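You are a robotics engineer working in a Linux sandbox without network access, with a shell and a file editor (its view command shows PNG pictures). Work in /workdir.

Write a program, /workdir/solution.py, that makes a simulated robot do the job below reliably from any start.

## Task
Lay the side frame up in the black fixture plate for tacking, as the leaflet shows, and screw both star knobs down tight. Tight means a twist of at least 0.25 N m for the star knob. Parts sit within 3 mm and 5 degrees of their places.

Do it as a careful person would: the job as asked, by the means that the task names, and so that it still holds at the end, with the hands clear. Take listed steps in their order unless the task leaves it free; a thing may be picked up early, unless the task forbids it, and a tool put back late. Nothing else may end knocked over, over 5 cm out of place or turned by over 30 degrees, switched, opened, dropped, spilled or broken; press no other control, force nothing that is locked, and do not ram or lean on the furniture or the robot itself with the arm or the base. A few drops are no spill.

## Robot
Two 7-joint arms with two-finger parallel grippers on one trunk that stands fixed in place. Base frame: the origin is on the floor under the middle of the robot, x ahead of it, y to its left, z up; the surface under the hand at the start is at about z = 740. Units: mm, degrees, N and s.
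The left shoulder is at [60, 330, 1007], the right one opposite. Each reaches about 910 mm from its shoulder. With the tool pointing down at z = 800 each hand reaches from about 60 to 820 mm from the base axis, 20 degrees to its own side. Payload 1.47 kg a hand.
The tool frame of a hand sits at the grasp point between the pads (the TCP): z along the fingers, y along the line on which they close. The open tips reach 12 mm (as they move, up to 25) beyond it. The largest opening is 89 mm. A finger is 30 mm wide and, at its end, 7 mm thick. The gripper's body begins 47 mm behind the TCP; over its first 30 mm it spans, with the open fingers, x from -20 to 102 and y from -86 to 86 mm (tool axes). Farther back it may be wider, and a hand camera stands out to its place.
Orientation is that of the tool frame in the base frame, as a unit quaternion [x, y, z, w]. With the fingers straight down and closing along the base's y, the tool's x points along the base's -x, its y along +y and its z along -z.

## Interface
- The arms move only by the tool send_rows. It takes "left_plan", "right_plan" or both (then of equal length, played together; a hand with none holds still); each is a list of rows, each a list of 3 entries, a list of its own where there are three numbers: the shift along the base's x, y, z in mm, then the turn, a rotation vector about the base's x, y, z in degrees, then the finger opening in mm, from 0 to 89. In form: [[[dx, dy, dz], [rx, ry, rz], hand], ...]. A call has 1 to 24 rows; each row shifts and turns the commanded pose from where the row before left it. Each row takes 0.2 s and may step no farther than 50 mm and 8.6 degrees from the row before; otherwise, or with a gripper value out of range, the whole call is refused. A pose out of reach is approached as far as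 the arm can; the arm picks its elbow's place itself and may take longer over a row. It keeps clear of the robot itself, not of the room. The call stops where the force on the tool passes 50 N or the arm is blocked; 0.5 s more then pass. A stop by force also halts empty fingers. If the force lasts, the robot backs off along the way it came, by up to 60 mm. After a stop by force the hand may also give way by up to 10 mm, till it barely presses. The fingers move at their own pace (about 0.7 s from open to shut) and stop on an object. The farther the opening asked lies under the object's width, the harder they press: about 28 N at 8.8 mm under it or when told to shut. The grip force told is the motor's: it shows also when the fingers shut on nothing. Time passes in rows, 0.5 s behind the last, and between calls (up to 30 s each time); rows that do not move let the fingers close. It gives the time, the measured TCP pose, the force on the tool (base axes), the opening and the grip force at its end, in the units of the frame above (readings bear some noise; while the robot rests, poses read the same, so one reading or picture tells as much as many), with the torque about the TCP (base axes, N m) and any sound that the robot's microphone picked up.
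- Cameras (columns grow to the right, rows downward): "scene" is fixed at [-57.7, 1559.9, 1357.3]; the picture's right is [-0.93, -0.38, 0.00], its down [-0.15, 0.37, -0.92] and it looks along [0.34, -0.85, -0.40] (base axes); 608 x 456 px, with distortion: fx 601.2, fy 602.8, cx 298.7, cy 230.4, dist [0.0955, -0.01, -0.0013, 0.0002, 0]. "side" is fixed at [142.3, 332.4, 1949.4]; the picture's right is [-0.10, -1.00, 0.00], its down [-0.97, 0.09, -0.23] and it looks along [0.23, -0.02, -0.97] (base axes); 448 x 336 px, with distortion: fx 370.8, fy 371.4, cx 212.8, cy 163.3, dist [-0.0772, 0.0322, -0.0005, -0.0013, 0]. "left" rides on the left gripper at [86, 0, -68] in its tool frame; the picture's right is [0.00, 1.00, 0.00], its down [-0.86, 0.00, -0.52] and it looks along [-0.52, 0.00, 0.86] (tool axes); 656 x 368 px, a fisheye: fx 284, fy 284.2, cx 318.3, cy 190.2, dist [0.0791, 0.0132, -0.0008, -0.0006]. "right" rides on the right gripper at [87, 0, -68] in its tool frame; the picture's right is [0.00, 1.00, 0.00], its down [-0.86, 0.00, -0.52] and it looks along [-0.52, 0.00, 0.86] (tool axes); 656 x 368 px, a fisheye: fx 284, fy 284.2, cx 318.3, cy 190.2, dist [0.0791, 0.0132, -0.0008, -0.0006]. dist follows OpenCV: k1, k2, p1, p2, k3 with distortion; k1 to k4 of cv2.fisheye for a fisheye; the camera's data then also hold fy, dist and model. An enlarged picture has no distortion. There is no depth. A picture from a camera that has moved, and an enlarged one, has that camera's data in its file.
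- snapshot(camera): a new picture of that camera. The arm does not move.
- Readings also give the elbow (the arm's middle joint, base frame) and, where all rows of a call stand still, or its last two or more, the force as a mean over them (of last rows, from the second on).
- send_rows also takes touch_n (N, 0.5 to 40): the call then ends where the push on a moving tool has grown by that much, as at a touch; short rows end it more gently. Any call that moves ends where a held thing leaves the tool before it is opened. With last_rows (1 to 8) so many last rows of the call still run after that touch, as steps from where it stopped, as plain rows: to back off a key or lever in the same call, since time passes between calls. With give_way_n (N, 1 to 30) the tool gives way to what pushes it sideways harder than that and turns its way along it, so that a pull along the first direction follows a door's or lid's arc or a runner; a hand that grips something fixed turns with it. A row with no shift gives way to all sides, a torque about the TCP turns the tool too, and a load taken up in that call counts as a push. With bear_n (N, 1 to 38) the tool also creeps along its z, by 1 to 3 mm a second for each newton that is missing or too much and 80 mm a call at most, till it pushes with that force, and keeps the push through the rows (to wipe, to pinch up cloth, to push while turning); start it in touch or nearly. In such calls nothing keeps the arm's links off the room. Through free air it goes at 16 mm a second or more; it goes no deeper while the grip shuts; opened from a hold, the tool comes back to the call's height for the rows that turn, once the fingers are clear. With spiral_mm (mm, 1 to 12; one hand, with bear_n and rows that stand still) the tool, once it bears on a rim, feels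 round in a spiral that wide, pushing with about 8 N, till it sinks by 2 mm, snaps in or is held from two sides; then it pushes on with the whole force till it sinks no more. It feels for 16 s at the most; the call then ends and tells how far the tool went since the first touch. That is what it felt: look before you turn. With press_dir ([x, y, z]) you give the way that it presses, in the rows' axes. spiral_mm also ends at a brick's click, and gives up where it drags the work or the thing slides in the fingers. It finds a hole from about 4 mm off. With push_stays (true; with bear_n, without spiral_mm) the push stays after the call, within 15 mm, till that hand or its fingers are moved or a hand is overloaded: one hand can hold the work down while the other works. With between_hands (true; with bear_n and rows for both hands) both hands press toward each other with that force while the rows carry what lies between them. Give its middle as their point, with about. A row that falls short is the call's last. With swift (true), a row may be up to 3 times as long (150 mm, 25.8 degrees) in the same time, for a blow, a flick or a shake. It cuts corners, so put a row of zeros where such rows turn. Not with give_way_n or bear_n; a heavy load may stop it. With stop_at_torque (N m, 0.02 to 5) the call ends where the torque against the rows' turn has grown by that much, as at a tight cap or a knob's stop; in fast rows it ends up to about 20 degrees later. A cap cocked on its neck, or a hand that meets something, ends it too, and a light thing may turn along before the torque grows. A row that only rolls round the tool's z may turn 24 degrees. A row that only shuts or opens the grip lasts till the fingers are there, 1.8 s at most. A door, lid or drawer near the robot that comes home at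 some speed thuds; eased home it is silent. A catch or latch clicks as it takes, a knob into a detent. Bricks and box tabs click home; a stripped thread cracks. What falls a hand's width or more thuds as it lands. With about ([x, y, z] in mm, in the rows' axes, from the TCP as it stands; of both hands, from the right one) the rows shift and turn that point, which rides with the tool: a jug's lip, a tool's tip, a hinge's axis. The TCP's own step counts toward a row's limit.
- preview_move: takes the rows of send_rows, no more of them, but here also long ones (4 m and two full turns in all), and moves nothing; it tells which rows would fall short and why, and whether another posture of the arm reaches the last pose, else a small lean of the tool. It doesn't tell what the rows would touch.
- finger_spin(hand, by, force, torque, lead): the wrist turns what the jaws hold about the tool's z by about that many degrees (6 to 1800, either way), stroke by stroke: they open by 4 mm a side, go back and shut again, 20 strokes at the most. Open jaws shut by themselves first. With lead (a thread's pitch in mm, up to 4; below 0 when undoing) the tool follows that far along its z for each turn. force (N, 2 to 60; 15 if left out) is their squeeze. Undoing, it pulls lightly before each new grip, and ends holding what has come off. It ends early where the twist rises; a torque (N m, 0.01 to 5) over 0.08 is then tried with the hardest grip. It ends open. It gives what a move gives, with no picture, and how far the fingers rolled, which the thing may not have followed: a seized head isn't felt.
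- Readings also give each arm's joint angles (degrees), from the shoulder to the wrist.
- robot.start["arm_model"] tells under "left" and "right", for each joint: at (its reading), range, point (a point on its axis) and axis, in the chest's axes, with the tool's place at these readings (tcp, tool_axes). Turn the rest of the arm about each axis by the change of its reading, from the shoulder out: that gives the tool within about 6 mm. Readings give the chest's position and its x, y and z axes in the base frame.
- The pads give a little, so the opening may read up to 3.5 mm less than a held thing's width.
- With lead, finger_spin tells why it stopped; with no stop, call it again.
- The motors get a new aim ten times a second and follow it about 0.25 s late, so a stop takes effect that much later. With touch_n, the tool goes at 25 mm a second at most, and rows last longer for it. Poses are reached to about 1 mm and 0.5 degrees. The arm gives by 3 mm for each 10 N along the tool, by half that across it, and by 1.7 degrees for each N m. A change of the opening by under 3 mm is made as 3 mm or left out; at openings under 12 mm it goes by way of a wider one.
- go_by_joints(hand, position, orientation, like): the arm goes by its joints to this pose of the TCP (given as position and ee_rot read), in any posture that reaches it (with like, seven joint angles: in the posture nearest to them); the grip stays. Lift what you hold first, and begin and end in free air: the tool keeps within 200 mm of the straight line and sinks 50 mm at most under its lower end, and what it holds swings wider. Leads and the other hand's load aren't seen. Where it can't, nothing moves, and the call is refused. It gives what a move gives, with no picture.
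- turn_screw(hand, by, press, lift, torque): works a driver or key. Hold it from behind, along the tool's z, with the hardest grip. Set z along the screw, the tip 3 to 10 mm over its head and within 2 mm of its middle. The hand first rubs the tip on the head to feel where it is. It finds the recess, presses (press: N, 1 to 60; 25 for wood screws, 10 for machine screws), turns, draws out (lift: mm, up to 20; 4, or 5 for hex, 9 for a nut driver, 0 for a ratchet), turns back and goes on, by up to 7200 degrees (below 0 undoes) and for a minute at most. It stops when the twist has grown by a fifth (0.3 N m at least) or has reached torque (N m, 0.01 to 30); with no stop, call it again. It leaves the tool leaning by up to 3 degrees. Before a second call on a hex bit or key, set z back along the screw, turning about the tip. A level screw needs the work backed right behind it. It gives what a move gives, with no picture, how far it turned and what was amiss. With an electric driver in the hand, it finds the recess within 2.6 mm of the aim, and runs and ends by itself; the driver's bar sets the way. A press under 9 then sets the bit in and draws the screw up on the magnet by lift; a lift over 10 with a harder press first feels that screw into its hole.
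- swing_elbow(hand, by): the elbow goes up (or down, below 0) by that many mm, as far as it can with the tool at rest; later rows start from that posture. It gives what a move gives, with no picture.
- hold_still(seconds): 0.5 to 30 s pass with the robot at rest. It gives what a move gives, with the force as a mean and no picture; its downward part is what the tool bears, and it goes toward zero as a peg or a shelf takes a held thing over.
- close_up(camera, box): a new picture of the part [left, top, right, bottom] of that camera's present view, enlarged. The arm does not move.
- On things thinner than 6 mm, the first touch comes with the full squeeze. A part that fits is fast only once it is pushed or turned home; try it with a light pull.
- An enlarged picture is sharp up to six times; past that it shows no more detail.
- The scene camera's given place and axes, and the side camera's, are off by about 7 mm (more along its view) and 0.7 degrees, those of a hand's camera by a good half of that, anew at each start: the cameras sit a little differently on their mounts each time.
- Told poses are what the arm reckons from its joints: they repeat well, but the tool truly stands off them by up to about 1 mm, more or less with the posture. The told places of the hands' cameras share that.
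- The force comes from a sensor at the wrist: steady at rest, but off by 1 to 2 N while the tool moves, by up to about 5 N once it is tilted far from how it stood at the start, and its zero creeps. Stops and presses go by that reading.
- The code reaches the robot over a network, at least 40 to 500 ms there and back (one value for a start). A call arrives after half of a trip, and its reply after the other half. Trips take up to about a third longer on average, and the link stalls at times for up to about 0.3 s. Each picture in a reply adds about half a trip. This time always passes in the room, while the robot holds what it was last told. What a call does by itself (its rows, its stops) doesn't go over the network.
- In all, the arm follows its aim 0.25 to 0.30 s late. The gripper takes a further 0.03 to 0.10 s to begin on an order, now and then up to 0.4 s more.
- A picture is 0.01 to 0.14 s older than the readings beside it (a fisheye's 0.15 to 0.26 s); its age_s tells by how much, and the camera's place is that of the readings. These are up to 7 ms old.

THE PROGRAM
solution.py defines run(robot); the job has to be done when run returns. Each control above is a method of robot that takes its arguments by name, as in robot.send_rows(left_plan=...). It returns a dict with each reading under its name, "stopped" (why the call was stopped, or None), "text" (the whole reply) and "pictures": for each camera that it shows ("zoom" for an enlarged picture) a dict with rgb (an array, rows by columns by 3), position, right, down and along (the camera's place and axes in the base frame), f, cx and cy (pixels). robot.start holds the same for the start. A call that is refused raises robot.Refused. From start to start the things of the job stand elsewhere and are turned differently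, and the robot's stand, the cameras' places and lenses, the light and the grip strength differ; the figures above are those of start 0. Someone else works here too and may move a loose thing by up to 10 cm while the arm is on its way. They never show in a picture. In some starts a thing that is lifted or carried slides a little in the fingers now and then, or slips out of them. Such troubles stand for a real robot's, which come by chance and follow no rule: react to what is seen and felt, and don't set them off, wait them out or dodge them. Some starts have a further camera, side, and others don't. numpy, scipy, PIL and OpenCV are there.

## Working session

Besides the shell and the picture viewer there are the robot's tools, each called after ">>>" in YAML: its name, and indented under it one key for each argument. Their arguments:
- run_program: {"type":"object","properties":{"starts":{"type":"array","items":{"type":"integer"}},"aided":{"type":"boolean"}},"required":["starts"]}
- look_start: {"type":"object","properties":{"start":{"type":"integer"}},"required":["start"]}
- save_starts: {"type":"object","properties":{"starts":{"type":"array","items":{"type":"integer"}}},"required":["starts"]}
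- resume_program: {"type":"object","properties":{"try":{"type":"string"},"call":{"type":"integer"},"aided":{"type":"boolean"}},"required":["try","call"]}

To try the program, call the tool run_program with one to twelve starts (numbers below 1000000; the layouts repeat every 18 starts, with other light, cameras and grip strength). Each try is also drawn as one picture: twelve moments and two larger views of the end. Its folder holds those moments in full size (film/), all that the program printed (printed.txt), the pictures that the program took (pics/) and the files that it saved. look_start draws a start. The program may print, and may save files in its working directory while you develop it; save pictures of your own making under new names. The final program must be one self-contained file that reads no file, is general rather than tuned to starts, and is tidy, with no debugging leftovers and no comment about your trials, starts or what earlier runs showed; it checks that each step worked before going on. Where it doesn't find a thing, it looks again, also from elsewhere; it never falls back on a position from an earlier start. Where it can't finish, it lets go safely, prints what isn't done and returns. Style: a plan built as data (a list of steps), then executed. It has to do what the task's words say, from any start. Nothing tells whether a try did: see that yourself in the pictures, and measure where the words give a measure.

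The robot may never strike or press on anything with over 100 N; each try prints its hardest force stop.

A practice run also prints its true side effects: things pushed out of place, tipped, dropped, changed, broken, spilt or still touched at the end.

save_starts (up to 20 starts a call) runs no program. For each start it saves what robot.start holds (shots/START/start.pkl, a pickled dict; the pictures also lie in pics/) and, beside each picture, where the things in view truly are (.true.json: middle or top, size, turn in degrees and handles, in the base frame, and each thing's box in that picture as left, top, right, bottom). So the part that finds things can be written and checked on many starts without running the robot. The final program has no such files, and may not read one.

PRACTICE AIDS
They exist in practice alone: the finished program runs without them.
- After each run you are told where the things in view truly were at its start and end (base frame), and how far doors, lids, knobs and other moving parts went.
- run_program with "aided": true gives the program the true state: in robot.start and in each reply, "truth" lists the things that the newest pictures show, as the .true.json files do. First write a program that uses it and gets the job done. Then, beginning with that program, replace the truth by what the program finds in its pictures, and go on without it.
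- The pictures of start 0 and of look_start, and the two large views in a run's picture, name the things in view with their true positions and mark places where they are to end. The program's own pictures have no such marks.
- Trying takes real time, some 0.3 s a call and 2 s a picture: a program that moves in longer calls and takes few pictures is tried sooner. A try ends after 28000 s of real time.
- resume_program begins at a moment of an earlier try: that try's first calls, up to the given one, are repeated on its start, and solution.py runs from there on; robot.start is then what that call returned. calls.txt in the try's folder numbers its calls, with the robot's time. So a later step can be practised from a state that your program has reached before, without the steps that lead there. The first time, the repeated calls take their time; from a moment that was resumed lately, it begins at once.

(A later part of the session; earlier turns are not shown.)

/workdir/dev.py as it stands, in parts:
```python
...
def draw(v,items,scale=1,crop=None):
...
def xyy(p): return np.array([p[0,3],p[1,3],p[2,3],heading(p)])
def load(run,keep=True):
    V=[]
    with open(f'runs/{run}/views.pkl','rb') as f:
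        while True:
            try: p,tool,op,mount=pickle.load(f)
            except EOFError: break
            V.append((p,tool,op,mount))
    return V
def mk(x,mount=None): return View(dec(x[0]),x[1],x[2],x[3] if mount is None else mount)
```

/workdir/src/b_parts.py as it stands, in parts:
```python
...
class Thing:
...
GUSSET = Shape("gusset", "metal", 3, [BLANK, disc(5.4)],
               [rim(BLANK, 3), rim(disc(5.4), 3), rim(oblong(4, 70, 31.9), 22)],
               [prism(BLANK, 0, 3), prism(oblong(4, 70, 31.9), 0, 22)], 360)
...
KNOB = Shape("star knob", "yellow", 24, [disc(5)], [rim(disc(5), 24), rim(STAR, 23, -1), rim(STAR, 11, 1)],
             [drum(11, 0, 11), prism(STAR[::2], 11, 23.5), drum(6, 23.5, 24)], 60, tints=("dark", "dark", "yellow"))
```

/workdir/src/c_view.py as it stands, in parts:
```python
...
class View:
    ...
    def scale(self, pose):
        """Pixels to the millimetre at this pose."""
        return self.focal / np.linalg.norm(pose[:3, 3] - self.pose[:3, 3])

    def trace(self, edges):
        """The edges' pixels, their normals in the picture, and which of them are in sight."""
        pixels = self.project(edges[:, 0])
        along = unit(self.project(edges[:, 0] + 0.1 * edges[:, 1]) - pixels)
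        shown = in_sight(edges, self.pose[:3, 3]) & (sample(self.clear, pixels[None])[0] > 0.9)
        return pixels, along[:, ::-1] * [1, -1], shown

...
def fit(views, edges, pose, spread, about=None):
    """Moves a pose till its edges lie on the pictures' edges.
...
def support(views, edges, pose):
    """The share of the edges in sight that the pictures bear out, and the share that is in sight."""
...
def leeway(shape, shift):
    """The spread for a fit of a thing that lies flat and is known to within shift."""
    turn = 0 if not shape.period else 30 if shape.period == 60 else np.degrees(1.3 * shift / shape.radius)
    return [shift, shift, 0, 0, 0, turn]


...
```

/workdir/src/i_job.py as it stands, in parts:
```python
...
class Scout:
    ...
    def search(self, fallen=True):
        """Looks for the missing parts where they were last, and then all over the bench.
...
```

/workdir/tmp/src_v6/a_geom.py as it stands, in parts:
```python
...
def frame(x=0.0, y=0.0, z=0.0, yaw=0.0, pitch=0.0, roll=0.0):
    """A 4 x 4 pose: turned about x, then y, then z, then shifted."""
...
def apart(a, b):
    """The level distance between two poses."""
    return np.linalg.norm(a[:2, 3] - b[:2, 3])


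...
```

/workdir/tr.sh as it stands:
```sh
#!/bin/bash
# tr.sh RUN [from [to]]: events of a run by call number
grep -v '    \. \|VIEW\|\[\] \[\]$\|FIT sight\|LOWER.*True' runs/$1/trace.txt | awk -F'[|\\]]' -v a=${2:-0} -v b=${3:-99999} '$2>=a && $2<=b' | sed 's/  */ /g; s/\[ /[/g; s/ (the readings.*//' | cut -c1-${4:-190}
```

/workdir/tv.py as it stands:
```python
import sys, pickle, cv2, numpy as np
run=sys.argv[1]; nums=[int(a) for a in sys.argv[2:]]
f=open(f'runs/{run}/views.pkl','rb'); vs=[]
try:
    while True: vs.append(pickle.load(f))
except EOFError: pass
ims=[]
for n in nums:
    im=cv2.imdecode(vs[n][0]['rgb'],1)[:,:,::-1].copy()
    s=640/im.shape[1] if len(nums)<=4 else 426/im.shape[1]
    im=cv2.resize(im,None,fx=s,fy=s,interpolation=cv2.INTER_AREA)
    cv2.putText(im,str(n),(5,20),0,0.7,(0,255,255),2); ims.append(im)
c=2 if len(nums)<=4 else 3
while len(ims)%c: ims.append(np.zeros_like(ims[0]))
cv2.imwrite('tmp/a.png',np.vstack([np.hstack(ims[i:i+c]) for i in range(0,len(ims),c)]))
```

```bash
cd /workdir; for r in 029_start114 029_start115 029_start116; do echo == $r; grep -B3 -A6 "STRUCK" runs/$r/trace.txt | grep -v '    \. ' | sed 's/  */ /g' | cut -c1-170; done; sed -n '/^def confirm/,/^$/p' src/c_view.py; sed -n '/def strike_off/,/return/p' src/g_bench.py; sed -n '/^def distance/,/return/p;/^def between/,/return/p' src/a_geom.py
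```

```text
== 029_start114
[753|348] VIEW 58
[753|348] FIT refit TUBE view 58 d [-2.03 -0.4 0. 0. 0. 0.06] sup [0.97 1. ]
[753|348] STRUCK cross tube [281.2 -6.6 740. -5.2 0. ]
[753|348] TROUBLE something near the cross tube has been moved
[756|350] VIEW 59
== 029_start115
[514|225] VIEW 37
[514|225] FIT refit TUBE view 37 d [-1.81 -2.15 0. 0. 0. 0.33] sup [0.85 1. ]
[514|225] STRUCK clamp bar [419.7 -62.5 740. 87.3 0. ]
[514|225] TROUBLE something near the cross tube has been moved
[517|227] VIEW 38
== 029_start116
[364|165] VIEW 34
[364|165] FIT refit RAIL view 34 d [ 0.14 0.09 0. 0. 0. -0.36] sup [0.71 1. ]
[364|165] STRUCK gusset [512.8 441.3 740. 131.8 0. ]
[364|165] TROUBLE something near the rail has been moved
[371|169] VIEW 35
def confirm(view, thing, shift):
    """The thing's pose, if the view shows it within shift of where it should be, ends and all; else None."""
    shape = thing.shape
    pose = fit([view], shape.edges, thing.pose, leeway(shape, shift))
    borne, shown = support([view], shape.ends, pose)
    return pose if support([view], shape.edges, pose)[0] > 0.4 and (borne > 0.3 or shown < 0.2) else None

    def strike_off(self, views):
        """Forgets the loose things that ought to be in plain view, but are not there; tells whether it did."""
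        count = len(self.loose)
        for thing in self.loose:
            plain = [view for view in views if unit(view.pose[:3, 3] - thing.pose[:3, 3])[2] > 0.8
                     and support([view], thing.shape.edges, thing.pose)[1] > 0.55 and not thing.tipped]
            if plain and all(confirm(view, thing, 5) is None for view in plain):
                self.lose(thing)
        return len(self.loose) < count
def between(start, goal, share):
    step = inverse(start) @ goal
    return start @ nudge(share * np.r_[step[:3, 3], turn_of(step)])
def distance(a, b):
    """How far two poses differ, with a degree counted as two millimetres."""
    return np.linalg.norm(np.r_[a[:3, 3] - b[:3, 3], 2 * turn_of(inverse(a) @ b)])
```

```bash
cd /workdir; ./tr.sh 029_start114 340 400 150; echo; ./tr.sh 029_start115 222 260 150; echo; ./tr.sh 029_start116 160 200 150; python3 tv.py 029_start114 58; cp tmp/a.png tmp/a1.png; python3 tv.py 029_start115 37; cp tmp/a.png tmp/a2.png; python3 tv.py 029_start116 34; python3 -c "
import cv2,numpy as np
a=[cv2.imread(f'tmp/{n}.png')[:,:640] for n in ('a1','a2','a')]
cv2.imwrite('tmp/a.png',cv2.resize(np.hstack(a),None,fx=0.75,fy=0.75,interpolation=cv2.INTER_AREA))"
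```

```text
[740|341] FIT refit TUBE view 57 d [-0.5 0.09 0. 0. 0. -0.12] sup [0.92 1. ]
[747|344] TROUBLE the fingers met something on their way to the cross tube
[753|348] FIT refit TUBE view 58 d [-2.03 -0.4 0. 0. 0. 0.06] sup [0.97 1. ]
[753|348] STRUCK cross tube [281.2 -6.6 740. -5.2 0. ]
[753|348] TROUBLE something near the cross tube has been moved
[771|358] FIND cross tube [(312.0, 35.0, -9.0)] [0.94, 0.24]
[781|361] FIT refit TUBE view 62 d [-0.52 0.32 0. 0. 0. 0.13] sup [0.96 1. ]
[781|361] MOVE cross tube left direct 7.1 pick [313.7 -128.2 788. -170.6 0. ] 51 put [454.3 250.6 821. 180. 0. ] 51
[784|363] FIT refit TUBE view 63 d [-0.1 -0.07 0. 0. 0. -0.17] sup [0.92 1. ]
[814|378] STEP cross tube (0, -140)
[821|382] FIT refit TUBE view 65 d [0.53 -0.42 0. 0. 0. 0.07] sup [0.97 1. ]
[821|382] MOVE cross tube left direct 2.0 pick [312.5 34.7 784. 170.7 0. ] 51 put [454.2 110.6 817. 180. 0. ] 51
[824|384] FIT refit TUBE view 66 d [-0.52 -0.67 0. 0. 0. -0.04] sup [0.94 1. ]
[854|400] STEP gusset (80, 140)

[514|225] FIT refit TUBE view 37 d [-1.81 -2.15 0. 0. 0. 0.33] sup [0.85 1. ]
[514|225] STRUCK clamp bar [419.7 -62.5 740. 87.3 0. ]
[514|225] TROUBLE something near the cross tube has been moved
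[529|233] FIND clamp bar [(472.0, -57.0, -89.0)] [0.85, 0.23, 0.23]
[542|235] FIT refit TUBE view 41 d [0.09 0.12 0. 0. 0. 0.15] sup [0.72 1. ]
[542|235] MOVE cross tube left direct 6.9 pick [322.3 -20. 788. -173.1 0. ] 51 put [454.5 249.8 821. 179.9 0. ] 51
[545|237] FIT refit TUBE view 42 d [1.72 0.27 -0. 0. 0. -0.55] sup [0.69 1. ]
[579|257] STEP cross tube (0, -140)

[349|160] STEP rail (80, 0)
[364|165] FIT refit RAIL view 34 d [0.14 0.09 0. 0. 0. -0.36] sup [0.71 1. ]
[364|165] STRUCK gusset [512.8 441.3 740. 131.8 0. ]
[364|165] TROUBLE something near the rail has been moved
[384|177] FIND gusset [(511.0, 440.0, 132.0)] [0.7, 0.12, 0.11, 0.02, 0.01, 0.0]
[394|179] FIT refit RAIL view 38 d [0.07 -0.49 0. 0. 0. -0.12] sup [0.61 1. ]
[394|179] MOVE rail left direct 0.6 pick [505. 560.7 782. 179.9 0. ] 51 put [634.8 200.3 815. 89.9 0. ] 51
[396|181] FIT refit RAIL view 39 d [0.95 -0.16 0. 0. 0. 0.04] sup [0.83 0.63]
[406|186] WEIGH -0.02
```

View /workdir/tmp/a.png

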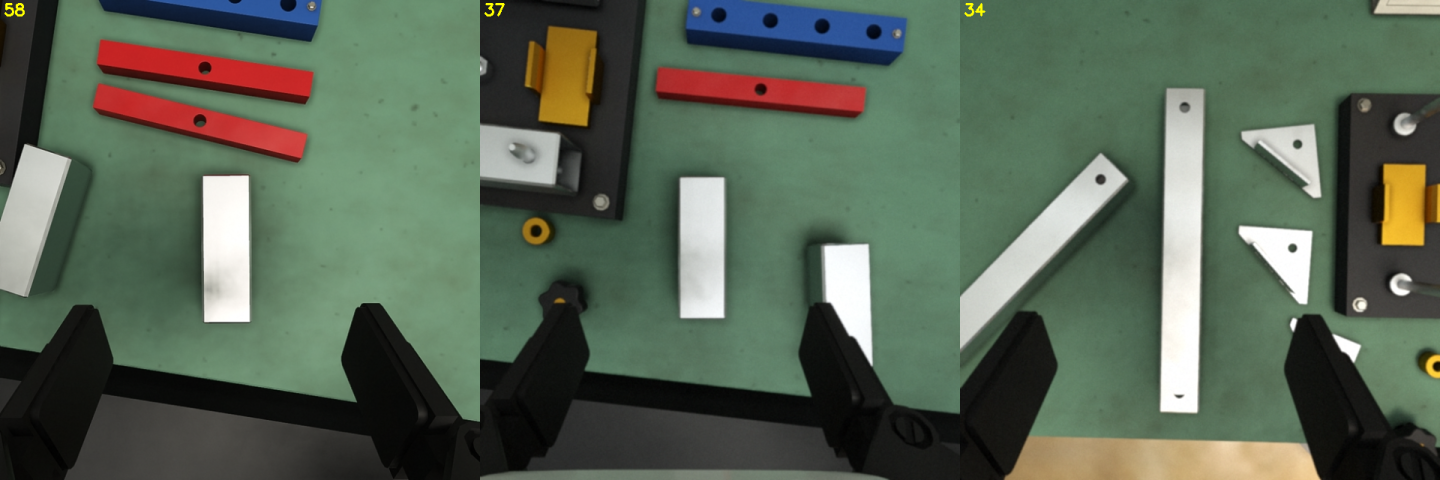

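```bash
cd /workdir; cat dev.py | head -40; sed -n 95,162p src/b_parts.py; sed -n '/^def support/,/^def confirm/p' src/c_view.py
```

```text
import pickle,glob,sys,time
for f in sorted(glob.glob('/workdir/src/[a-y]_*.py')): exec(compile(open(f).read(),f,'exec'))
from mont import mont
from tr import truth
np.set_printoptions(precision=2,suppress=True,linewidth=160)
def dec(p):
    p=dict(p)
    if p['rgb'].ndim<3: p['rgb']=cv2.imdecode(p['rgb'],1)
    return p
def draw(v,items,scale=1,crop=None):
    im=cv2.resize(v.rgb.astype(np.uint8)[:,:,::-1],None,fx=scale,fy=scale,interpolation=cv2.INTER_CUBIC)
    for sh,pose in items:
        e=moved(pose,sh.edges if hasattr(sh,'edges') else sh); px,_,shown=v.trace(e); q,_,found=v.match(e,3)
        ok=found&(np.linalg.norm(q-px,axis=1)<1.2)
        for u,s,o in zip(px,shown,ok):
            if s: cv2.circle(im,tuple(int(round(x)) for x in ((u+.5)*scale-.5)*8),7,(255,0,255) if o else (0,255,255),-1,cv2.LINE_AA,3)
    if crop:
        c=v.project(apply(items[0][1],[0,0,getattr(items[0][0],'level',0)]))*scale
        im=cv2.getRectSubPix(im,(crop,crop),tuple(map(float,c)))
    return im
def xyy(p): return np.array([p[0,3],p[1,3],p[2,3],heading(p)])
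def load(run,keep=True):
    V=[]
    with open(f'runs/{run}/views.pkl','rb') as f:
        while True:
            try: p,tool,op,mount=pickle.load(f)
            except EOFError: break
            V.append((p,tool,op,mount))
    return V
def mk(x,mount=None): return View(dec(x[0]),x[1],x[2],x[3] if mount is None else mount)
        self.radius = np.linalg.norm(self.corners[:, :2], axis=1).max()
        self.tints = self.tints or (self.colour,) * len(self.solids)
        self.walls = [np.unique(ConvexHull(solid).equations.round(4), axis=0) for solid in self.solids]

    def drawing(self, eyes):
        """The edges and the silhouette as seen from the eyes: for each line its eye, its number and its ray."""
        eye, number = np.nonzero(in_sight(self.lines, eyes))
        points, owners = self.lines[number, 0], self.owners[number]
        rays, outer = unit(eyes[eye] - points), np.full(len(eye), True)
        for solid, walls in enumerate(self.walls):
            others = outer & (owners >= 0) & (owners != solid)
            slopes = rays[others] @ walls[:, :3].T + 1e-9
            reach = -(points[others] @ walls[:, :3].T + walls[:, 3]) / slopes
            entry, leaving = np.where(slopes < 0, reach, -np.inf), np.where(slopes > 0, reach, np.inf)
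            outer[others] = entry.max(axis=1) > leaving.min(axis=1)
        return eye[outer], number[outer], rays[outer]


@dataclass(eq=False)
class Thing:
    shape: Shape
    pose: np.ndarray
    tipped: bool = False     # it does not stand flat on the bench or the plate
    set_aside: bool = False

    @property
    def solids(self):
        return [apply(self.pose, solid) for solid in self.shape.solids]


SEATS = (140, 0, -140)
STUDS = (62, -62)
CORNERS = ((1, 1), (1, -1), (-1, 1), (-1, -1))
PLATE = Shape(
    "fixture plate", "yellow", 33, [oblong(80, 44, 0, y) for y in SEATS],
    [rim(oblong(230, 380), 25, -1)] + [rim(oblong(80, 41, 0, y), 33) for y in SEATS]
    + [rim(disc(6.25, x, y, 12), 25) for x in (80, -80) for y in range(-140, 141, 70)],
    [prism(oblong(230, 380), 0, 25)] + [prism(oblong(80, 41, 0, y), 25, 33) for y in SEATS]
    + [prism(oblong(36, 54, 0, y), 25, 45) for y in SEATS]
    + [drum(7, 25, 32, 102 * x, 177 * y) for x, y in CORNERS]
    + [drum(radius, 25, top, 0, y) for y in STUDS for radius, top in ((10, 34), (5, 109))],
    tints=("dark",) + ("yellow",) * 6 + ("metal",) * 8)
RACK = Shape("pin rack", "blue", 20, [oblong(190, 30)], [rim(oblong(190, 30), 20)],
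             [prism(oblong(190, 30), 0, 23)])
SHEET = frame(pitch=-61)
LEAFLET = Shape("leaflet", "metal", 8, [oblong(10, 420, 5)], [rim(oblong(297, 420, 148.5), 0, pose=SHEET)],
                [prism(oblong(214 - z / 2.1, 430, 108 + z / 4.2), 0, z + 10) for z in range(0, 270, 10)],
                tints=("any",) * 27)
COLUMN = Shape("arm's column", "metal", 0, [], [rim(disc(52), 0)], [drum(52, 0, 360)])

PIN = Shape("pin", "metal", 26, [disc(11)], [rim(disc(10.75), 26), rim(disc(2.5, count=12), 84)],
            [drum(6, 0, 18), drum(11, 18, 26), drum(5, 26, 84)], 0)
RAIL = Shape("rail", "metal", 40, [oblong(318, 36)],
             [rim(oblong(317.4, 36), 40), rim(disc(5.36, 140), 40), rim(disc(5.36, -140), 40)],
             [square_tube(320)], rolls=(0, 180))
TUBE = Shape("cross tube", "metal", 40, [oblong(117, 36)], [rim(oblong(116.4, 36), 40)],
             [square_tube(119)], rolls=(0, 90, 180, 270))
BLANK = np.array([[-20, -20], [60, -20], [60, -12], [-12, 60], [-20, 60]]) @ frame(yaw=-45)[:2, :2].T
GUSSET = Shape("gusset", "metal", 3, [BLANK, disc(5.4)],
               [rim(BLANK, 3), rim(disc(5.4), 3), rim(oblong(4, 70, 31.9), 22)],
               [prism(BLANK, 0, 3), prism(oblong(4, 70, 31.9), 0, 22)], 360)
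BAR = Shape("clamp bar", "red", 14, [oblong(190, 22), disc(5.5)],
            [rim(oblong(190, 22), 14), rim(disc(5.5), 14)], [prism(oblong(190, 22), 0, 14)], rolls=(0, 180))
COLLAR = Shape("collar", "yellow", 12, [disc(12.2)],
               [rim(disc(12.1), 12), rim(disc(5.9), 12)], [drum(12.5, 0, 12)], 0, (0, 180))
STAR = disc(1, count=48) * (19.2 + 1.8 * np.cos(np.arange(48) * np.pi / 4))[:, None]
KNOB = Shape("star knob", "yellow", 24, [disc(5)], [rim(disc(5), 24), rim(STAR, 23, -1), rim(STAR, 11, 1)],
             [drum(11, 0, 11), prism(STAR[::2], 11, 23.5), drum(6, 23.5, 24)], 60, tints=("dark", "dark", "yellow"))
def support(views, edges, pose):
    """The share of the edges in sight that the pictures bear out, and the share that is in sight."""
    edges = moved(pose, edges)
    shown = np.array([view.trace(edges)[2] for view in views])
    borne = []
    for view in views:
        pixels, _, found = view.match(edges, 3)
        misses = np.linalg.norm(pixels - view.project(edges[:, 0]), axis=1)
        borne.append(found & (misses < max(1.2, 0.65 * view.scale(pose))))
    return np.sum(borne) / max(shown.sum(), 1), shown.any(axis=0).mean()


def confirm(view, thing, shift):
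```

```bash
cd /workdir; sed -n 72,95p src/b_parts.py; cat > t44.py <<'E'
from dev import *
V=load('029_start116'); v=mk(V[34])
t=Thing(GUSSET,frame(512.8,441.3,740,131.8))
for sh in (5,):
    pose=fit([v],GUSSET.edges,t.pose,leeway(GUSSET,sh)); print(xyy(pose),support([v],GUSSET.edges,pose),support([v],GUSSET.ends,pose))
p2=fit([v],GUSSET.edges,frame(511,440,740,132),leeway(GUSSET,2)); print(xyy(p2),support([v],GUSSET.edges,p2),support([v],GUSSET.ends,p2))
cv2.imwrite('tmp/a.png',np.hstack([draw(v,[(GUSSET,p)],3,400) for p in (pose,p2)]))
E
python3 t44.py; cat t36.py
```

```text
@dataclass(eq=False)
class Shape:
    """How a thing looks and what room it takes; its origin lies on what it stands on."""
    name: str
    colour: str
    level: float             # height of the faces that show this colour from above
    faces: list              # their outlines; one that lies inside another is a hole
    edges: list
    solids: list
    period: float = 180.0    # the turn after which it looks the same; 0 if it is round
    rolls: tuple = (0,)      # the same for turns about its x axis
    tints: tuple = ()        # the colours of the solids, where these are other ones

    def __post_init__(self):
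        self.edges = np.vstack(self.edges)
        self.ends = self.edges[abs(unit(self.edges[:, 1])[:, 0]) < 0.5] if self.period == 180 else self.edges
        parts = [self.edges] + [contours(solid) for solid in self.solids]
        self.lines = np.vstack(parts)
        self.owners = np.repeat(np.arange(len(parts)) - 1, [len(part) for part in parts])
        self.points = self.lines[self.owners >= 0, 0]
        self.corners = np.vstack(self.solids)
        self.middle = (self.corners.min(axis=0) + self.corners.max(axis=0)) / 2
        self.radius = np.linalg.norm(self.corners[:, :2], axis=1).max()
[510.27 440.54 740.   131.87] (np.float64(0.44594594594594594), np.float64(1.0)) (np.float64(0.44594594594594594), np.float64(1.0))
[510.31 438.91 740.   132.02] (np.float64(0.3918918918918919), np.float64(1.0)) (np.float64(0.3918918918918919), np.float64(1.0))
exec(open('/workdir/dev.py').read())
from collections import defaultdict
def fits(run):
    out=[]
    with open(f'runs/{run}/fits.pkl','rb') as f:
        while True:
            try: out.append(pickle.load(f))
            except EOFError: return out
S=defaultdict(list)
for run in sys.argv[1:]:
    V=load(run)
    for who,name,n,pose,r,spread,about in fits(run):
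        if name not in('RAIL','TUBE','BAR','GUSSET') or who=='sight': continue
        sh=globals()[name]; v=mk(V[n]); ends=sh.edges[abs(sh.edges[:,1,0])<0.9]
        a=support([v],sh.edges,r); e=support([v],ends,r)
        fake=[]
        for d in (-60,-25,25,60):
            p=fit([v],sh.edges,r@frame(d),leeway(sh,4)); fake.append((support([v],sh.edges,p)[0],*support([v],ends,p)))
        S[name,who,spread[0]].append((*a,*e,max(f[0] for f in fake),max(f[1] for f in fake)))
        if e[0]<0.5: print(run,n,name,who,spread[0],np.array(a),np.array(e),int(e[1]*len(ends)))
for k,x in sorted(S.items()):
    x=np.array(x); print(k,len(x),'all',np.percentile(x[:,0],[0,10,50]),'ends',np.percentile(x[:,2],[0,10,50]),'shown',np.percentile(x[:,3],[0,50]),'fake all',np.percentile(x[:,4],[50,100]),'fake ends',np.percentile(x[:,5],[50,90,100]))
```

View /workdir/tmp/a.png

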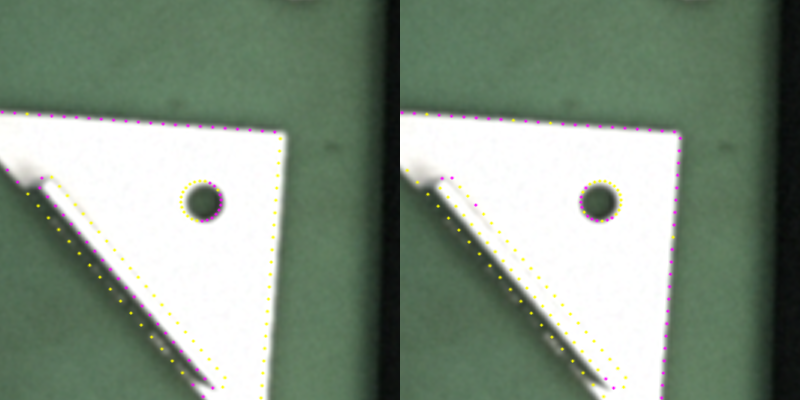

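```bash
cd /workdir; cat > t45.py <<'E'
import re,glob,collections,numpy as np
D=collections.defaultdict(list)
for r in sorted(glob.glob('runs/02*')+glob.glob('runs/01[789]*')):
    try: L=open(r+'/trace.txt').read().splitlines()
    except: continue
    for i,l in enumerate(L):
        m=re.search(r'\|(\d+)\] FIT (refit|sight) (\S+) view (\d+) d \[(.*?)\] sup \[(\S+)',l)
        if not m: continue
        d=[float(x) for x in m.group(5).split()]
        kind=m.group(2)
        if kind=='refit': kind='top' if any('MOVE' in x or 'TROUBLE something' in x for x in L[i+1:i+3]) else 'near'
        if np.hypot(d[0],d[1])<3 and abs(d[5])<7: D[m.group(3),kind].append((float(m.group(6).rstrip(']')),r[5:],m.group(4)))
for k,v in sorted(D.items()):
    v.sort(); s=np.array([x[0] for x in v]); print(k,len(v),np.percentile(s,[2,10,50]).round(2),[(a,b[4:].replace('start',''),c) for a,b,c in v[:5]])
E
python3 t45.py | cut -c1-200
```

```text
('BAR', 'near') 101 [0.41 0.77 0.87] [(0.0, '2', '57'), (0.4, '13', '128'), (0.41, '13', '131'), (0.66, '47', '83'), (0.72, '52', '59')]
('BAR', 'sight') 91 [0.32 0.65 0.73] [(0.16, '41', '217'), (0.26, '47', '88'), (0.33, '44', '86'), (0.36, '41', '218'), (0.58, '116', '67')]
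('BAR', 'top') 88 [0.67 0.84 0.92] [(0.47, '13', '130'), (0.51, '13', '127'), (0.73, '115', '64'), (0.78, '115', '67'), (0.8, '47', '97')]
('COLLAR', 'near') 99 [0.48 0.62 0.77] [(0.46, '2', '77'), (0.48, '45', '80'), (0.48, '47', '103'), (0.54, '7', '62'), (0.56, '115', '71')]
('COLLAR', 'sight') 86 [0.55 0.62 0.79] [(0.5, '116', '73'), (0.54, '36', '66'), (0.56, '47', '104'), (0.6, '4', '69'), (0.6, '111', '112')]
('COLLAR', 'top') 88 [0.75 0.85 0.94] [(0.73, '36', '72'), (0.75, '7', '61'), (0.75, '36', '63'), (0.79, '115', '73'), (0.81, '43', '75')]
('FALLEN_PIN', 'near') 1 [0.47 0.47 0.47] [(0.47, '5', '46')]
('FALLEN_PIN', 'top') 1 [0.58 0.58 0.58] [(0.58, '5', '45')]
('GUSSET', 'near') 211 [0.53 0.6  0.78] [(0.49, '45', '69'), (0.49, '116', '63'), (0.52, '42', '48'), (0.52, '115', '59'), (0.53, '42', '59')]
('GUSSET', 'sight') 335 [0.52 0.57 0.67] [(0.47, '36', '53'), (0.48, '36', '56'), (0.48, '36', '84'), (0.5, '36', '47'), (0.5, '115', '100')]
('GUSSET', 'top') 189 [0.57 0.63 0.73] [(0.45, '115', '58'), (0.5, '36', '48'), (0.54, '109', '72'), (0.55, '48', '70'), (0.57, '36', '51')]
('KNOB', 'near') 107 [0.44 0.49 0.58] [(0.39, '115', '77'), (0.4, '115', '82'), (0.44, '36', '81'), (0.46, '116', '78'), (0.47, '47', '114')]
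('KNOB', 'sight') 5 [0.5  0.51 0.54] [(0.5, '42', '99'), (0.53, '50', '75'), (0.54, '5', '94'), (0.57, '55', '124'), (0.65, '9', '79')]
('KNOB', 'top') 94 [0.69 0.75 0.82] [(0.65, '105', '71'), (0.68, '109', '88'), (0.69, '4', '76'), (0.69, '116', '93'), (0.71, '116', '86')]
('PIN', 'near') 243 [0.52 0.59 0.67] [(0.0, '13', '132'), (0.0, '17', '49'), (0.0, '17', '55'), (0.42, '2', '26'), (0.47, '115', '23')]
('PIN', 'sight') 212 [0.56 0.61 0.67] [(0.22, '48', '31'), (0.25, '46', '38'), (0.25, '113', '18'), (0.53, '36', '21'), (0.56, '57', '23')]
('PIN', 'top') 213 [0.67 0.69 0.78] [(0.64, '55', '21'), (0.64, '57', '21'), (0.64, '57', '27'), (0.67, '3', '18'), (0.67, '9', '23')]
('RAIL', 'near') 107 [0.23 0.74 0.88] [(0.0, '101', '32'), (0.07, '15', '195'), (0.22, '49', '32'), (0.31, '44', '45'), (0.32, '55', '48')]
('RAIL', 'sight') 99 [0.47 0.61 0.75] [(0.21, '44', '43'), (0.24, '44', '42'), (0.48, '36', '33'), (0.55, '51', '46'), (0.56, '115', '30')]
('RAIL', 'top') 104 [0.62 0.73 0.84] [(0.57, '115', '28'), (0.61, '116', '38'), (0.62, '36', '31'), (0.62, '51', '47'), (0.62, '48', '48')]
('TUBE', 'near') 163 [0.58 0.74 0.9 ] [(0.19, '109', '50'), (0.51, '115', '45'), (0.53, '41', '181'), (0.58, '116', '51'), (0.6, '36', '38')]
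('TUBE', 'sight') 143 [0.48 0.61 0.81] [(0.35, '39', '45'), (0.4, '39', '47'), (0.44, '115', '43'), (0.49, '15', '219'), (0.49, '36', '36')]
('TUBE', 'top') 151 [0.64 0.76 0.92] [(0.56, '48', '56'), (0.58, '2', '34'), (0.6, '15', '213'), (0.64, '115', '49'), (0.67, '36', '40')]
```

```bash
cd /workdir; cat > t46.py <<'E'
from dev import *
def fits(run):
    out=[]
    with open(f'runs/{run}/fits.pkl','rb') as f:
        while True:
            try: out.append(pickle.load(f))
            except EOFError: return out
ims=[]
for run,ns in (('029_start115',(76,77)),('029_start116',(77,78)),('029_start112',(91,92))):
    V=load(run)
    for who,name,n,pose,r,*_ in fits(run):
        if n in ns: v=mk(V[n]); print(run,n,name,v.scale(r),v.rgb.shape); ims.append(draw(v,[(KNOB,r)],3,480))
cv2.imwrite('tmp/a.png',np.vstack([np.hstack(ims[0::2]),np.hstack(ims[1::2])]))
E
python3 t46.py; sed -n 1,135p src/c_view.py
```

```text
029_start115 76 KNOB 1.637869247994905 (656, 656, 3)
029_start115 77 KNOB 2.2090187871325626 (656, 656, 3)
029_start116 77 KNOB 1.712641929854788 (656, 656, 3)
029_start116 78 KNOB 2.340675318715501 (656, 656, 3)
029_start112 91 KNOB 1.6553887529107731 (656, 656, 3)
029_start112 92 KNOB 2.2368317238674997 (656, 656, 3)

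# ---------------------------------------------------------------- pictures

EYE = frame(86, 0, -68)
GREEN = np.float32([80, 125, 100])


def fingertip(opening):
    """How far the tips reach beyond the TCP."""
    return np.interp(opening, [0, 20, 40, 60, 75, 89], [24.5, 25.2, 24, 21, 17, 12])


def gripper(opening):
    """The hand as boxes in the tool frame: fingers, links and body, then four that its camera cannot see."""
    tip, half = fingertip(opening), opening / 2
    steps = [(30, 7, 0, 9), (30, 13, 9, 40), (30, 18, 40, 48)]
    steps += [(30 if k < 2 else 16, 18 + (34 - opening / 9) * (k + 1) / 4, 48 + (4 + opening / 21) * k, 90)
              for k in range(4)]
    boxes = [prism(oblong(wide, thick, 0, side * (half + thick / 2)), tip - back, tip - front)
             for side in (1, -1) for wide, thick, front, back in steps]
    return boxes + [prism(oblong(60, 104, 5), -120, -47),
                    prism(oblong(30, 50, 83), -100, -64), prism(oblong(76, 50, 73), -110, -76),
                    prism(oblong(30, 70, -42), -120, -80), prism(oblong(100, 100), -290, -120)]


def ramp(value, low, high):
    return np.clip((value - low) / (high - low), 0, 1)


def chroma(rgb):
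    """The green channel, between the logarithms of red and of blue over it."""
    r, g, b = np.moveaxis(rgb, 2, 0)
    return np.log(r / g), g, np.log(b / g)


def sample(image, pixels):
    pixels = pixels.astype(np.float32)
    return cv2.remap(image, pixels[..., 0], pixels[..., 1], cv2.INTER_LINEAR)


class View:
    """An enlarged picture of a hand camera, with the place that it was taken from."""

    def __init__(self, picture, tool, opening, mount):
        self.rgb = picture["rgb"]
        self.focal, self.centre = picture["f"], np.array([picture["cx"], picture["cy"]])
        self.told = frame(*picture["position"])
        axes = np.transpose([picture["right"], picture["down"], picture["along"]])
        self.told[:3, :3] = Rotation.from_matrix(axes).as_matrix()
        self.tool, self.opening = tool, opening
        self.tone = cv2.GaussianBlur(16 * np.sqrt(np.float32(self.rgb) + 4), (0, 0), 0.8)
        self.remount(mount)

    def remount(self, mount):
        """Applies the error of the camera's seat on the hand, and masks the hand out."""
        self.pose = self.mounted(mount)
        clear = np.pad(np.ones(np.subtract(self.rgb.shape[:2], 8), np.float32), 4)
        for box in gripper(self.opening)[:-4]:
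            self.paint(clear, apply(self.tool, np.c_[box[:, :2], np.maximum(box[:, 2], -70)]), 0)
        self.clear = clear

    def mounted(self, mount):
        eye = self.tool @ EYE
        return eye @ nudge(mount) @ inverse(eye) @ self.told

    def project(self, points, pose=None):
        pose = self.pose if pose is None else pose
        local = (points - pose[:3, 3]) @ pose[:3, :3]
        return local[..., :2] / np.maximum(local[..., 2:], 5) * self.focal + self.centre

    def paint(self, image, points, value):
        cv2.fillConvexPoly(image, cv2.convexHull(self.project(points).astype(np.int32)), value)

    def scale(self, pose):
        """Pixels to the millimetre at this pose."""
        return self.focal / np.linalg.norm(pose[:3, 3] - self.pose[:3, 3])

    def trace(self, edges):
        """The edges' pixels, their normals in the picture, and which of them are in sight."""
        pixels = self.project(edges[:, 0])
        along = unit(self.project(edges[:, 0] + 0.1 * edges[:, 1]) - pixels)
        shown = in_sight(edges, self.pose[:3, 3]) & (sample(self.clear, pixels[None])[0] > 0.9)
        return pixels, along[:, ::-1] * [1, -1], shown

    def match(self, edges, reach):
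        """The pixels to which the edges snap within reach, their normals, and which were found."""
        pixels, normals, shown = self.trace(edges)
        steps = np.arange(-reach - 1, reach + 1.1, 0.5)
        lines = pixels[:, None] + steps[:, None] * normals[:, None]
        profile = sum(sample(self.tone, lines + k * normals[:, None, ::-1] * [1, -1]) for k in (-1.5, 0, 1.5))
        slope, steps = np.linalg.norm(profile[:, 2:] - profile[:, :-2], axis=2) / 3, steps[1:-1]
        best = np.argmax((slope * np.exp(-0.5 * (steps / reach) ** 2))[:, 1:-1], axis=1) + 1
        before, peak, after = (slope[np.arange(len(best)), best + k] for k in (-1, 0, 1))
        found = shown & (peak >= before) & (peak >= after) & (peak > 5)
        offset = steps[best] + 0.25 * found * (before - after) / np.minimum(before - 2 * peak + after, -1e-6)
        return pixels + offset[:, None] * normals, normals, found

    def contrast(self, edges, poses):
        """How well the edges lie on the picture's own, for each of many poses."""
        pixels = self.project(apply_each(poses, edges[:, 0]))
        _, normals, shown = self.trace(moved(poses[len(poses) // 2], edges))
        slope = np.linalg.norm(sample(self.tone, pixels + 1.5 * normals)
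                               - sample(self.tone, pixels - 1.5 * normals), axis=2)
        return np.sum(slope / (slope + 30) * (sample(self.clear, pixels) > 0.9) * shown, axis=1)

    @cached_property
    def masks(self):
        """Soft masks of the colours, after balancing the picture on the green bench."""
        rgb = cv2.GaussianBlur(np.float32(self.rgb), (0, 0), 0.8) + 6
        glare = ramp(rgb[..., :2].min(axis=2), 235, 255)
        r, g, b = chroma(rgb)
        bench = (r + b < -0.33) & (r < -0.08) & (b < -0.02) & (b > -0.45) & (g > 45)
        if bench.mean() > 0.02:
            tint = GREEN / np.median(rgb[bench], axis=0)
            r, g, b = chroma(rgb * (tint + (tint[1] - tint) * ramp(rgb.min(axis=2, keepdims=True), 215, 250)))
        grey = ramp(r, -0.30, -0.18) * ramp(r, 0.28, 0.18) * ramp(b, -0.40, -0.28) * ramp(b, 0.32, 0.2)
        masks = {"metal": grey * ramp(g, 85, 125),
                 "red": ramp(r, 0.2, 0.36) * ramp(g * np.exp(r), 40, 60) * ramp(b, -0.5, -0.3),
                 "yellow": ramp(b - 0.3 * glare, -0.35, -0.6) * ramp(r, -0.3, -0.15) * ramp(g, 50, 80),
                 "dark": ramp(g, 85, 60) * ramp(r, -0.28, -0.16) * ramp(r, 0.3, 0.2),
                 "blue": ramp(b, 0.25, 0.45),
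                 "green": ramp(r, -0.22, -0.32) * ramp(b, 0.1, -0.02),
                 "lit": ramp(g, 45, 75),
                 "glare": glare}
        return {colour: np.uint8(255 * mask) for colour, mask in masks.items()}

    def mask(self, colour):
        return self.masks[colour] / np.float32(255)


def fit(views, edges, pose, spread, about=None):
    """Moves a pose till its edges lie on the pictures' edges.

    spread tells how far it may shift along and turn about the axes of the frame
    about (its own, if none is given).
```

View /workdir/tmp/a.png

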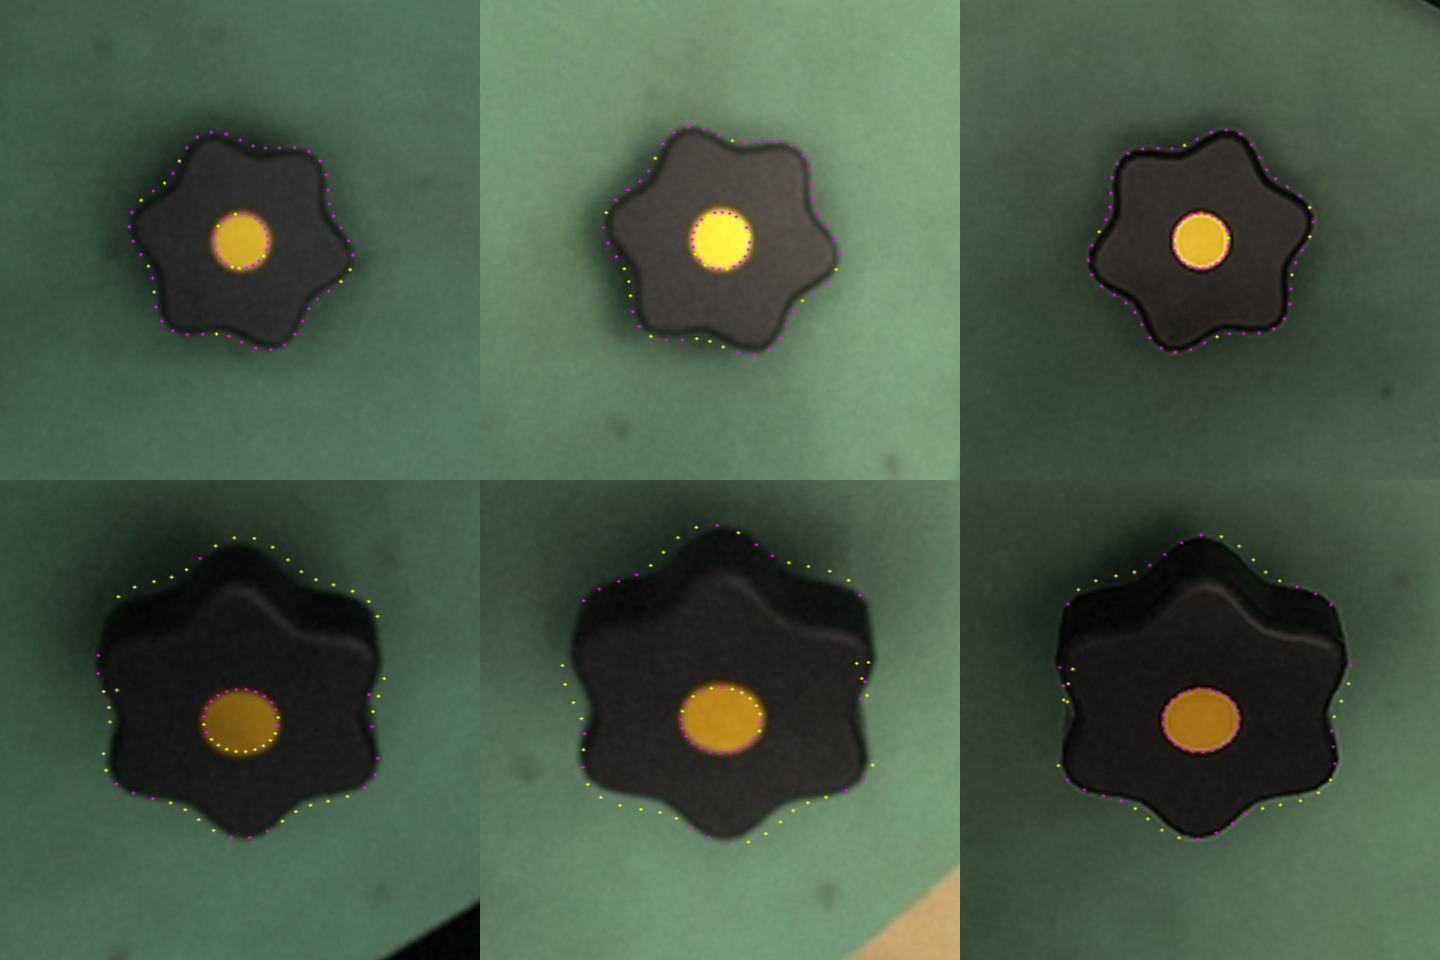

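```bash
cd /workdir; sed -n 1,70p src/b_parts.py; sed -n 135,160p src/c_view.py; cat > t47.py <<'E'
from dev import *
def fits(run):
    out=[]
    with open(f'runs/{run}/fits.pkl','rb') as f:
        while True:
            try: out.append(pickle.load(f))
            except EOFError: return out
from collections import defaultdict
D=defaultdict(list)
for run in [r[5:] for r in sorted(glob.glob('runs/02[89]*'))]:
    try: V=load(run); F=fits(run)
    except Exception: continue
    if len(V)<60: continue
    seen=defaultdict(int)
    for a,b in zip(F,F[1:]):
        if a[0]==b[0]=='refit' and a[1]==b[1] and a[5][0]==5 and b[5][0]==4 and b[2]==a[2]+1 and apart(a[4],b[4])<3 and seen[a[1]]<2:
            seen[a[1]]+=1; D[a[1]].append((run,V[a[2]],V[b[2]],a[4]))
for k,v in D.items(): print(k,len(v)); pickle.dump(v,open(f'tmp/pairs_{k}.pkl','wb'))
E
python3 t47.py
```

```text
# ---------------------------------------------------------------- parts

def oblong(length, width, x=0.0, y=0.0):
    return np.array([[-1, -1], [1, -1], [1, 1], [-1, 1]]) * [length / 2, width / 2] + [x, y]


def disc(radius, x=0.0, y=0.0, count=24):
    """A polygon whose sides touch the circle."""
    angle = np.arange(count) * 2 * np.pi / count
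    return radius / np.cos(np.pi / count) * np.c_[np.cos(angle), np.sin(angle)] + [x, y]


def prism(outline, bottom, top):
    return np.array([[x, y, z] for z in (bottom, top) for x, y in outline])


def drum(radius, bottom, top, x=0.0, y=0.0):
    return prism(disc(0.985 * radius, x, y, 12), bottom, top)


def square_tube(length):
    """A 40 mm tube along x, with rounded corners."""
    section = np.array([[20, 17.6], [17.6, 20]])
    section = np.vstack([section @ frame(yaw=yaw)[:2, :2].T for yaw in range(0, 360, 90)])
    return apply(frame(z=20, pitch=90), prism(section, -length / 2, length / 2))


def edge(a, b, front, back, spacing):
    """Points from a to b, each with its stretch of the edge and two directions.

    A point shows where the camera lies towards just one of these directions.
    """
    count = int(np.clip(np.linalg.norm(b - a) / spacing, 1, 24))
    return [[a + (b - a) * (k + 0.5) / count, (b - a) / count, front, back] for k in range(count)]


def rim(outline, z, side=0, pose=np.eye(4)):
    """The edges of a level outline.

    They show from above (side 0), or only where the wall under them faces the
    camera (1) or is turned away from it (-1).
    """
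    corners, rows = np.c_[outline, np.full(len(outline), z)], []
    for a, b in zip(corners, np.roll(corners, -1, axis=0)):
        rows += edge(a, b, side * np.cross(b - a, UP) if side else UP, np.zeros(3), 3)
    return moved(pose, np.array(rows))


def contours(solid):
    """The edges of a prism; they show where they are a part of its silhouette."""
    low, high = np.split(solid, 2)
    axis, rows = unit(high[0] - low[0]), []
    walls = unit(np.cross(np.roll(low, -1, axis=0) - low, axis))
    for k, wall in enumerate(walls):
        rows += edge(low[k - 1], low[k], walls[k - 1], -axis, 7) + edge(high[k - 1], high[k], walls[k - 1], axis, 7)
        rows += edge(low[k], high[k], walls[k - 1], wall, 7)
    return np.array(rows)


def moved(pose, edges):
    edges = edges @ pose[:3, :3].T
    edges[:, 0] += pose[:3, 3]
    return edges


def in_sight(edges, eyes):
    """Which of the edges show from this eye, or from each of several."""
    front, back = (eyes @ edges[:, k].T > np.sum(edges[:, k] * edges[:, 0], axis=1) for k in (2, 3))
    return front ^ back
    about (its own, if none is given).
    """
    about = pose if about is None else about
    spread, back = np.array(spread, float), inverse(about) @ pose
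    free = np.flatnonzero(spread)
    arm = np.linalg.norm(moved(back, edges)[:, 0], axis=1).mean()
    counts = np.minimum(spread * np.repeat([1, np.radians(arm)], 3) * views[0].scale(pose) // 2.5, 9).astype(int)
    grid = np.array(list(product(*(np.arange(-n, n + 1) * s / max(n, 1) for n, s in zip(counts, spread)))))
    score = sum(view.contrast(edges, about @ nudge(grid) @ back) for view in views)
    six = grid[np.argmax(score * (1 - 0.03 * np.sum((grid[:, free] / spread[free]) ** 2, axis=1)))]

    def posed(values):
        six[free] = values
        return about @ nudge(six) @ back

    def misses(values, matches):
        points = apply(posed(values), edges[:, 0])
        return np.concatenate([values / spread[free]] + [
            np.sum((view.project(points) - pixels) * normals, axis=1)[found]
            for view, (pixels, normals, found) in zip(views, matches)])

    values = six[free]
    for reach in (4, 2.5, 2):
        matches = [view.match(moved(posed(values), edges), reach) for view in views]
        values = least_squares(misses, values, args=(matches,), loss="cauchy", f_scale=reach / 4, max_nfev=12).x
    return posed(values)
PIN 26
RAIL 26
TUBE 26
GUSSET 26
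BAR 26
COLLAR 26
KNOB 26
```

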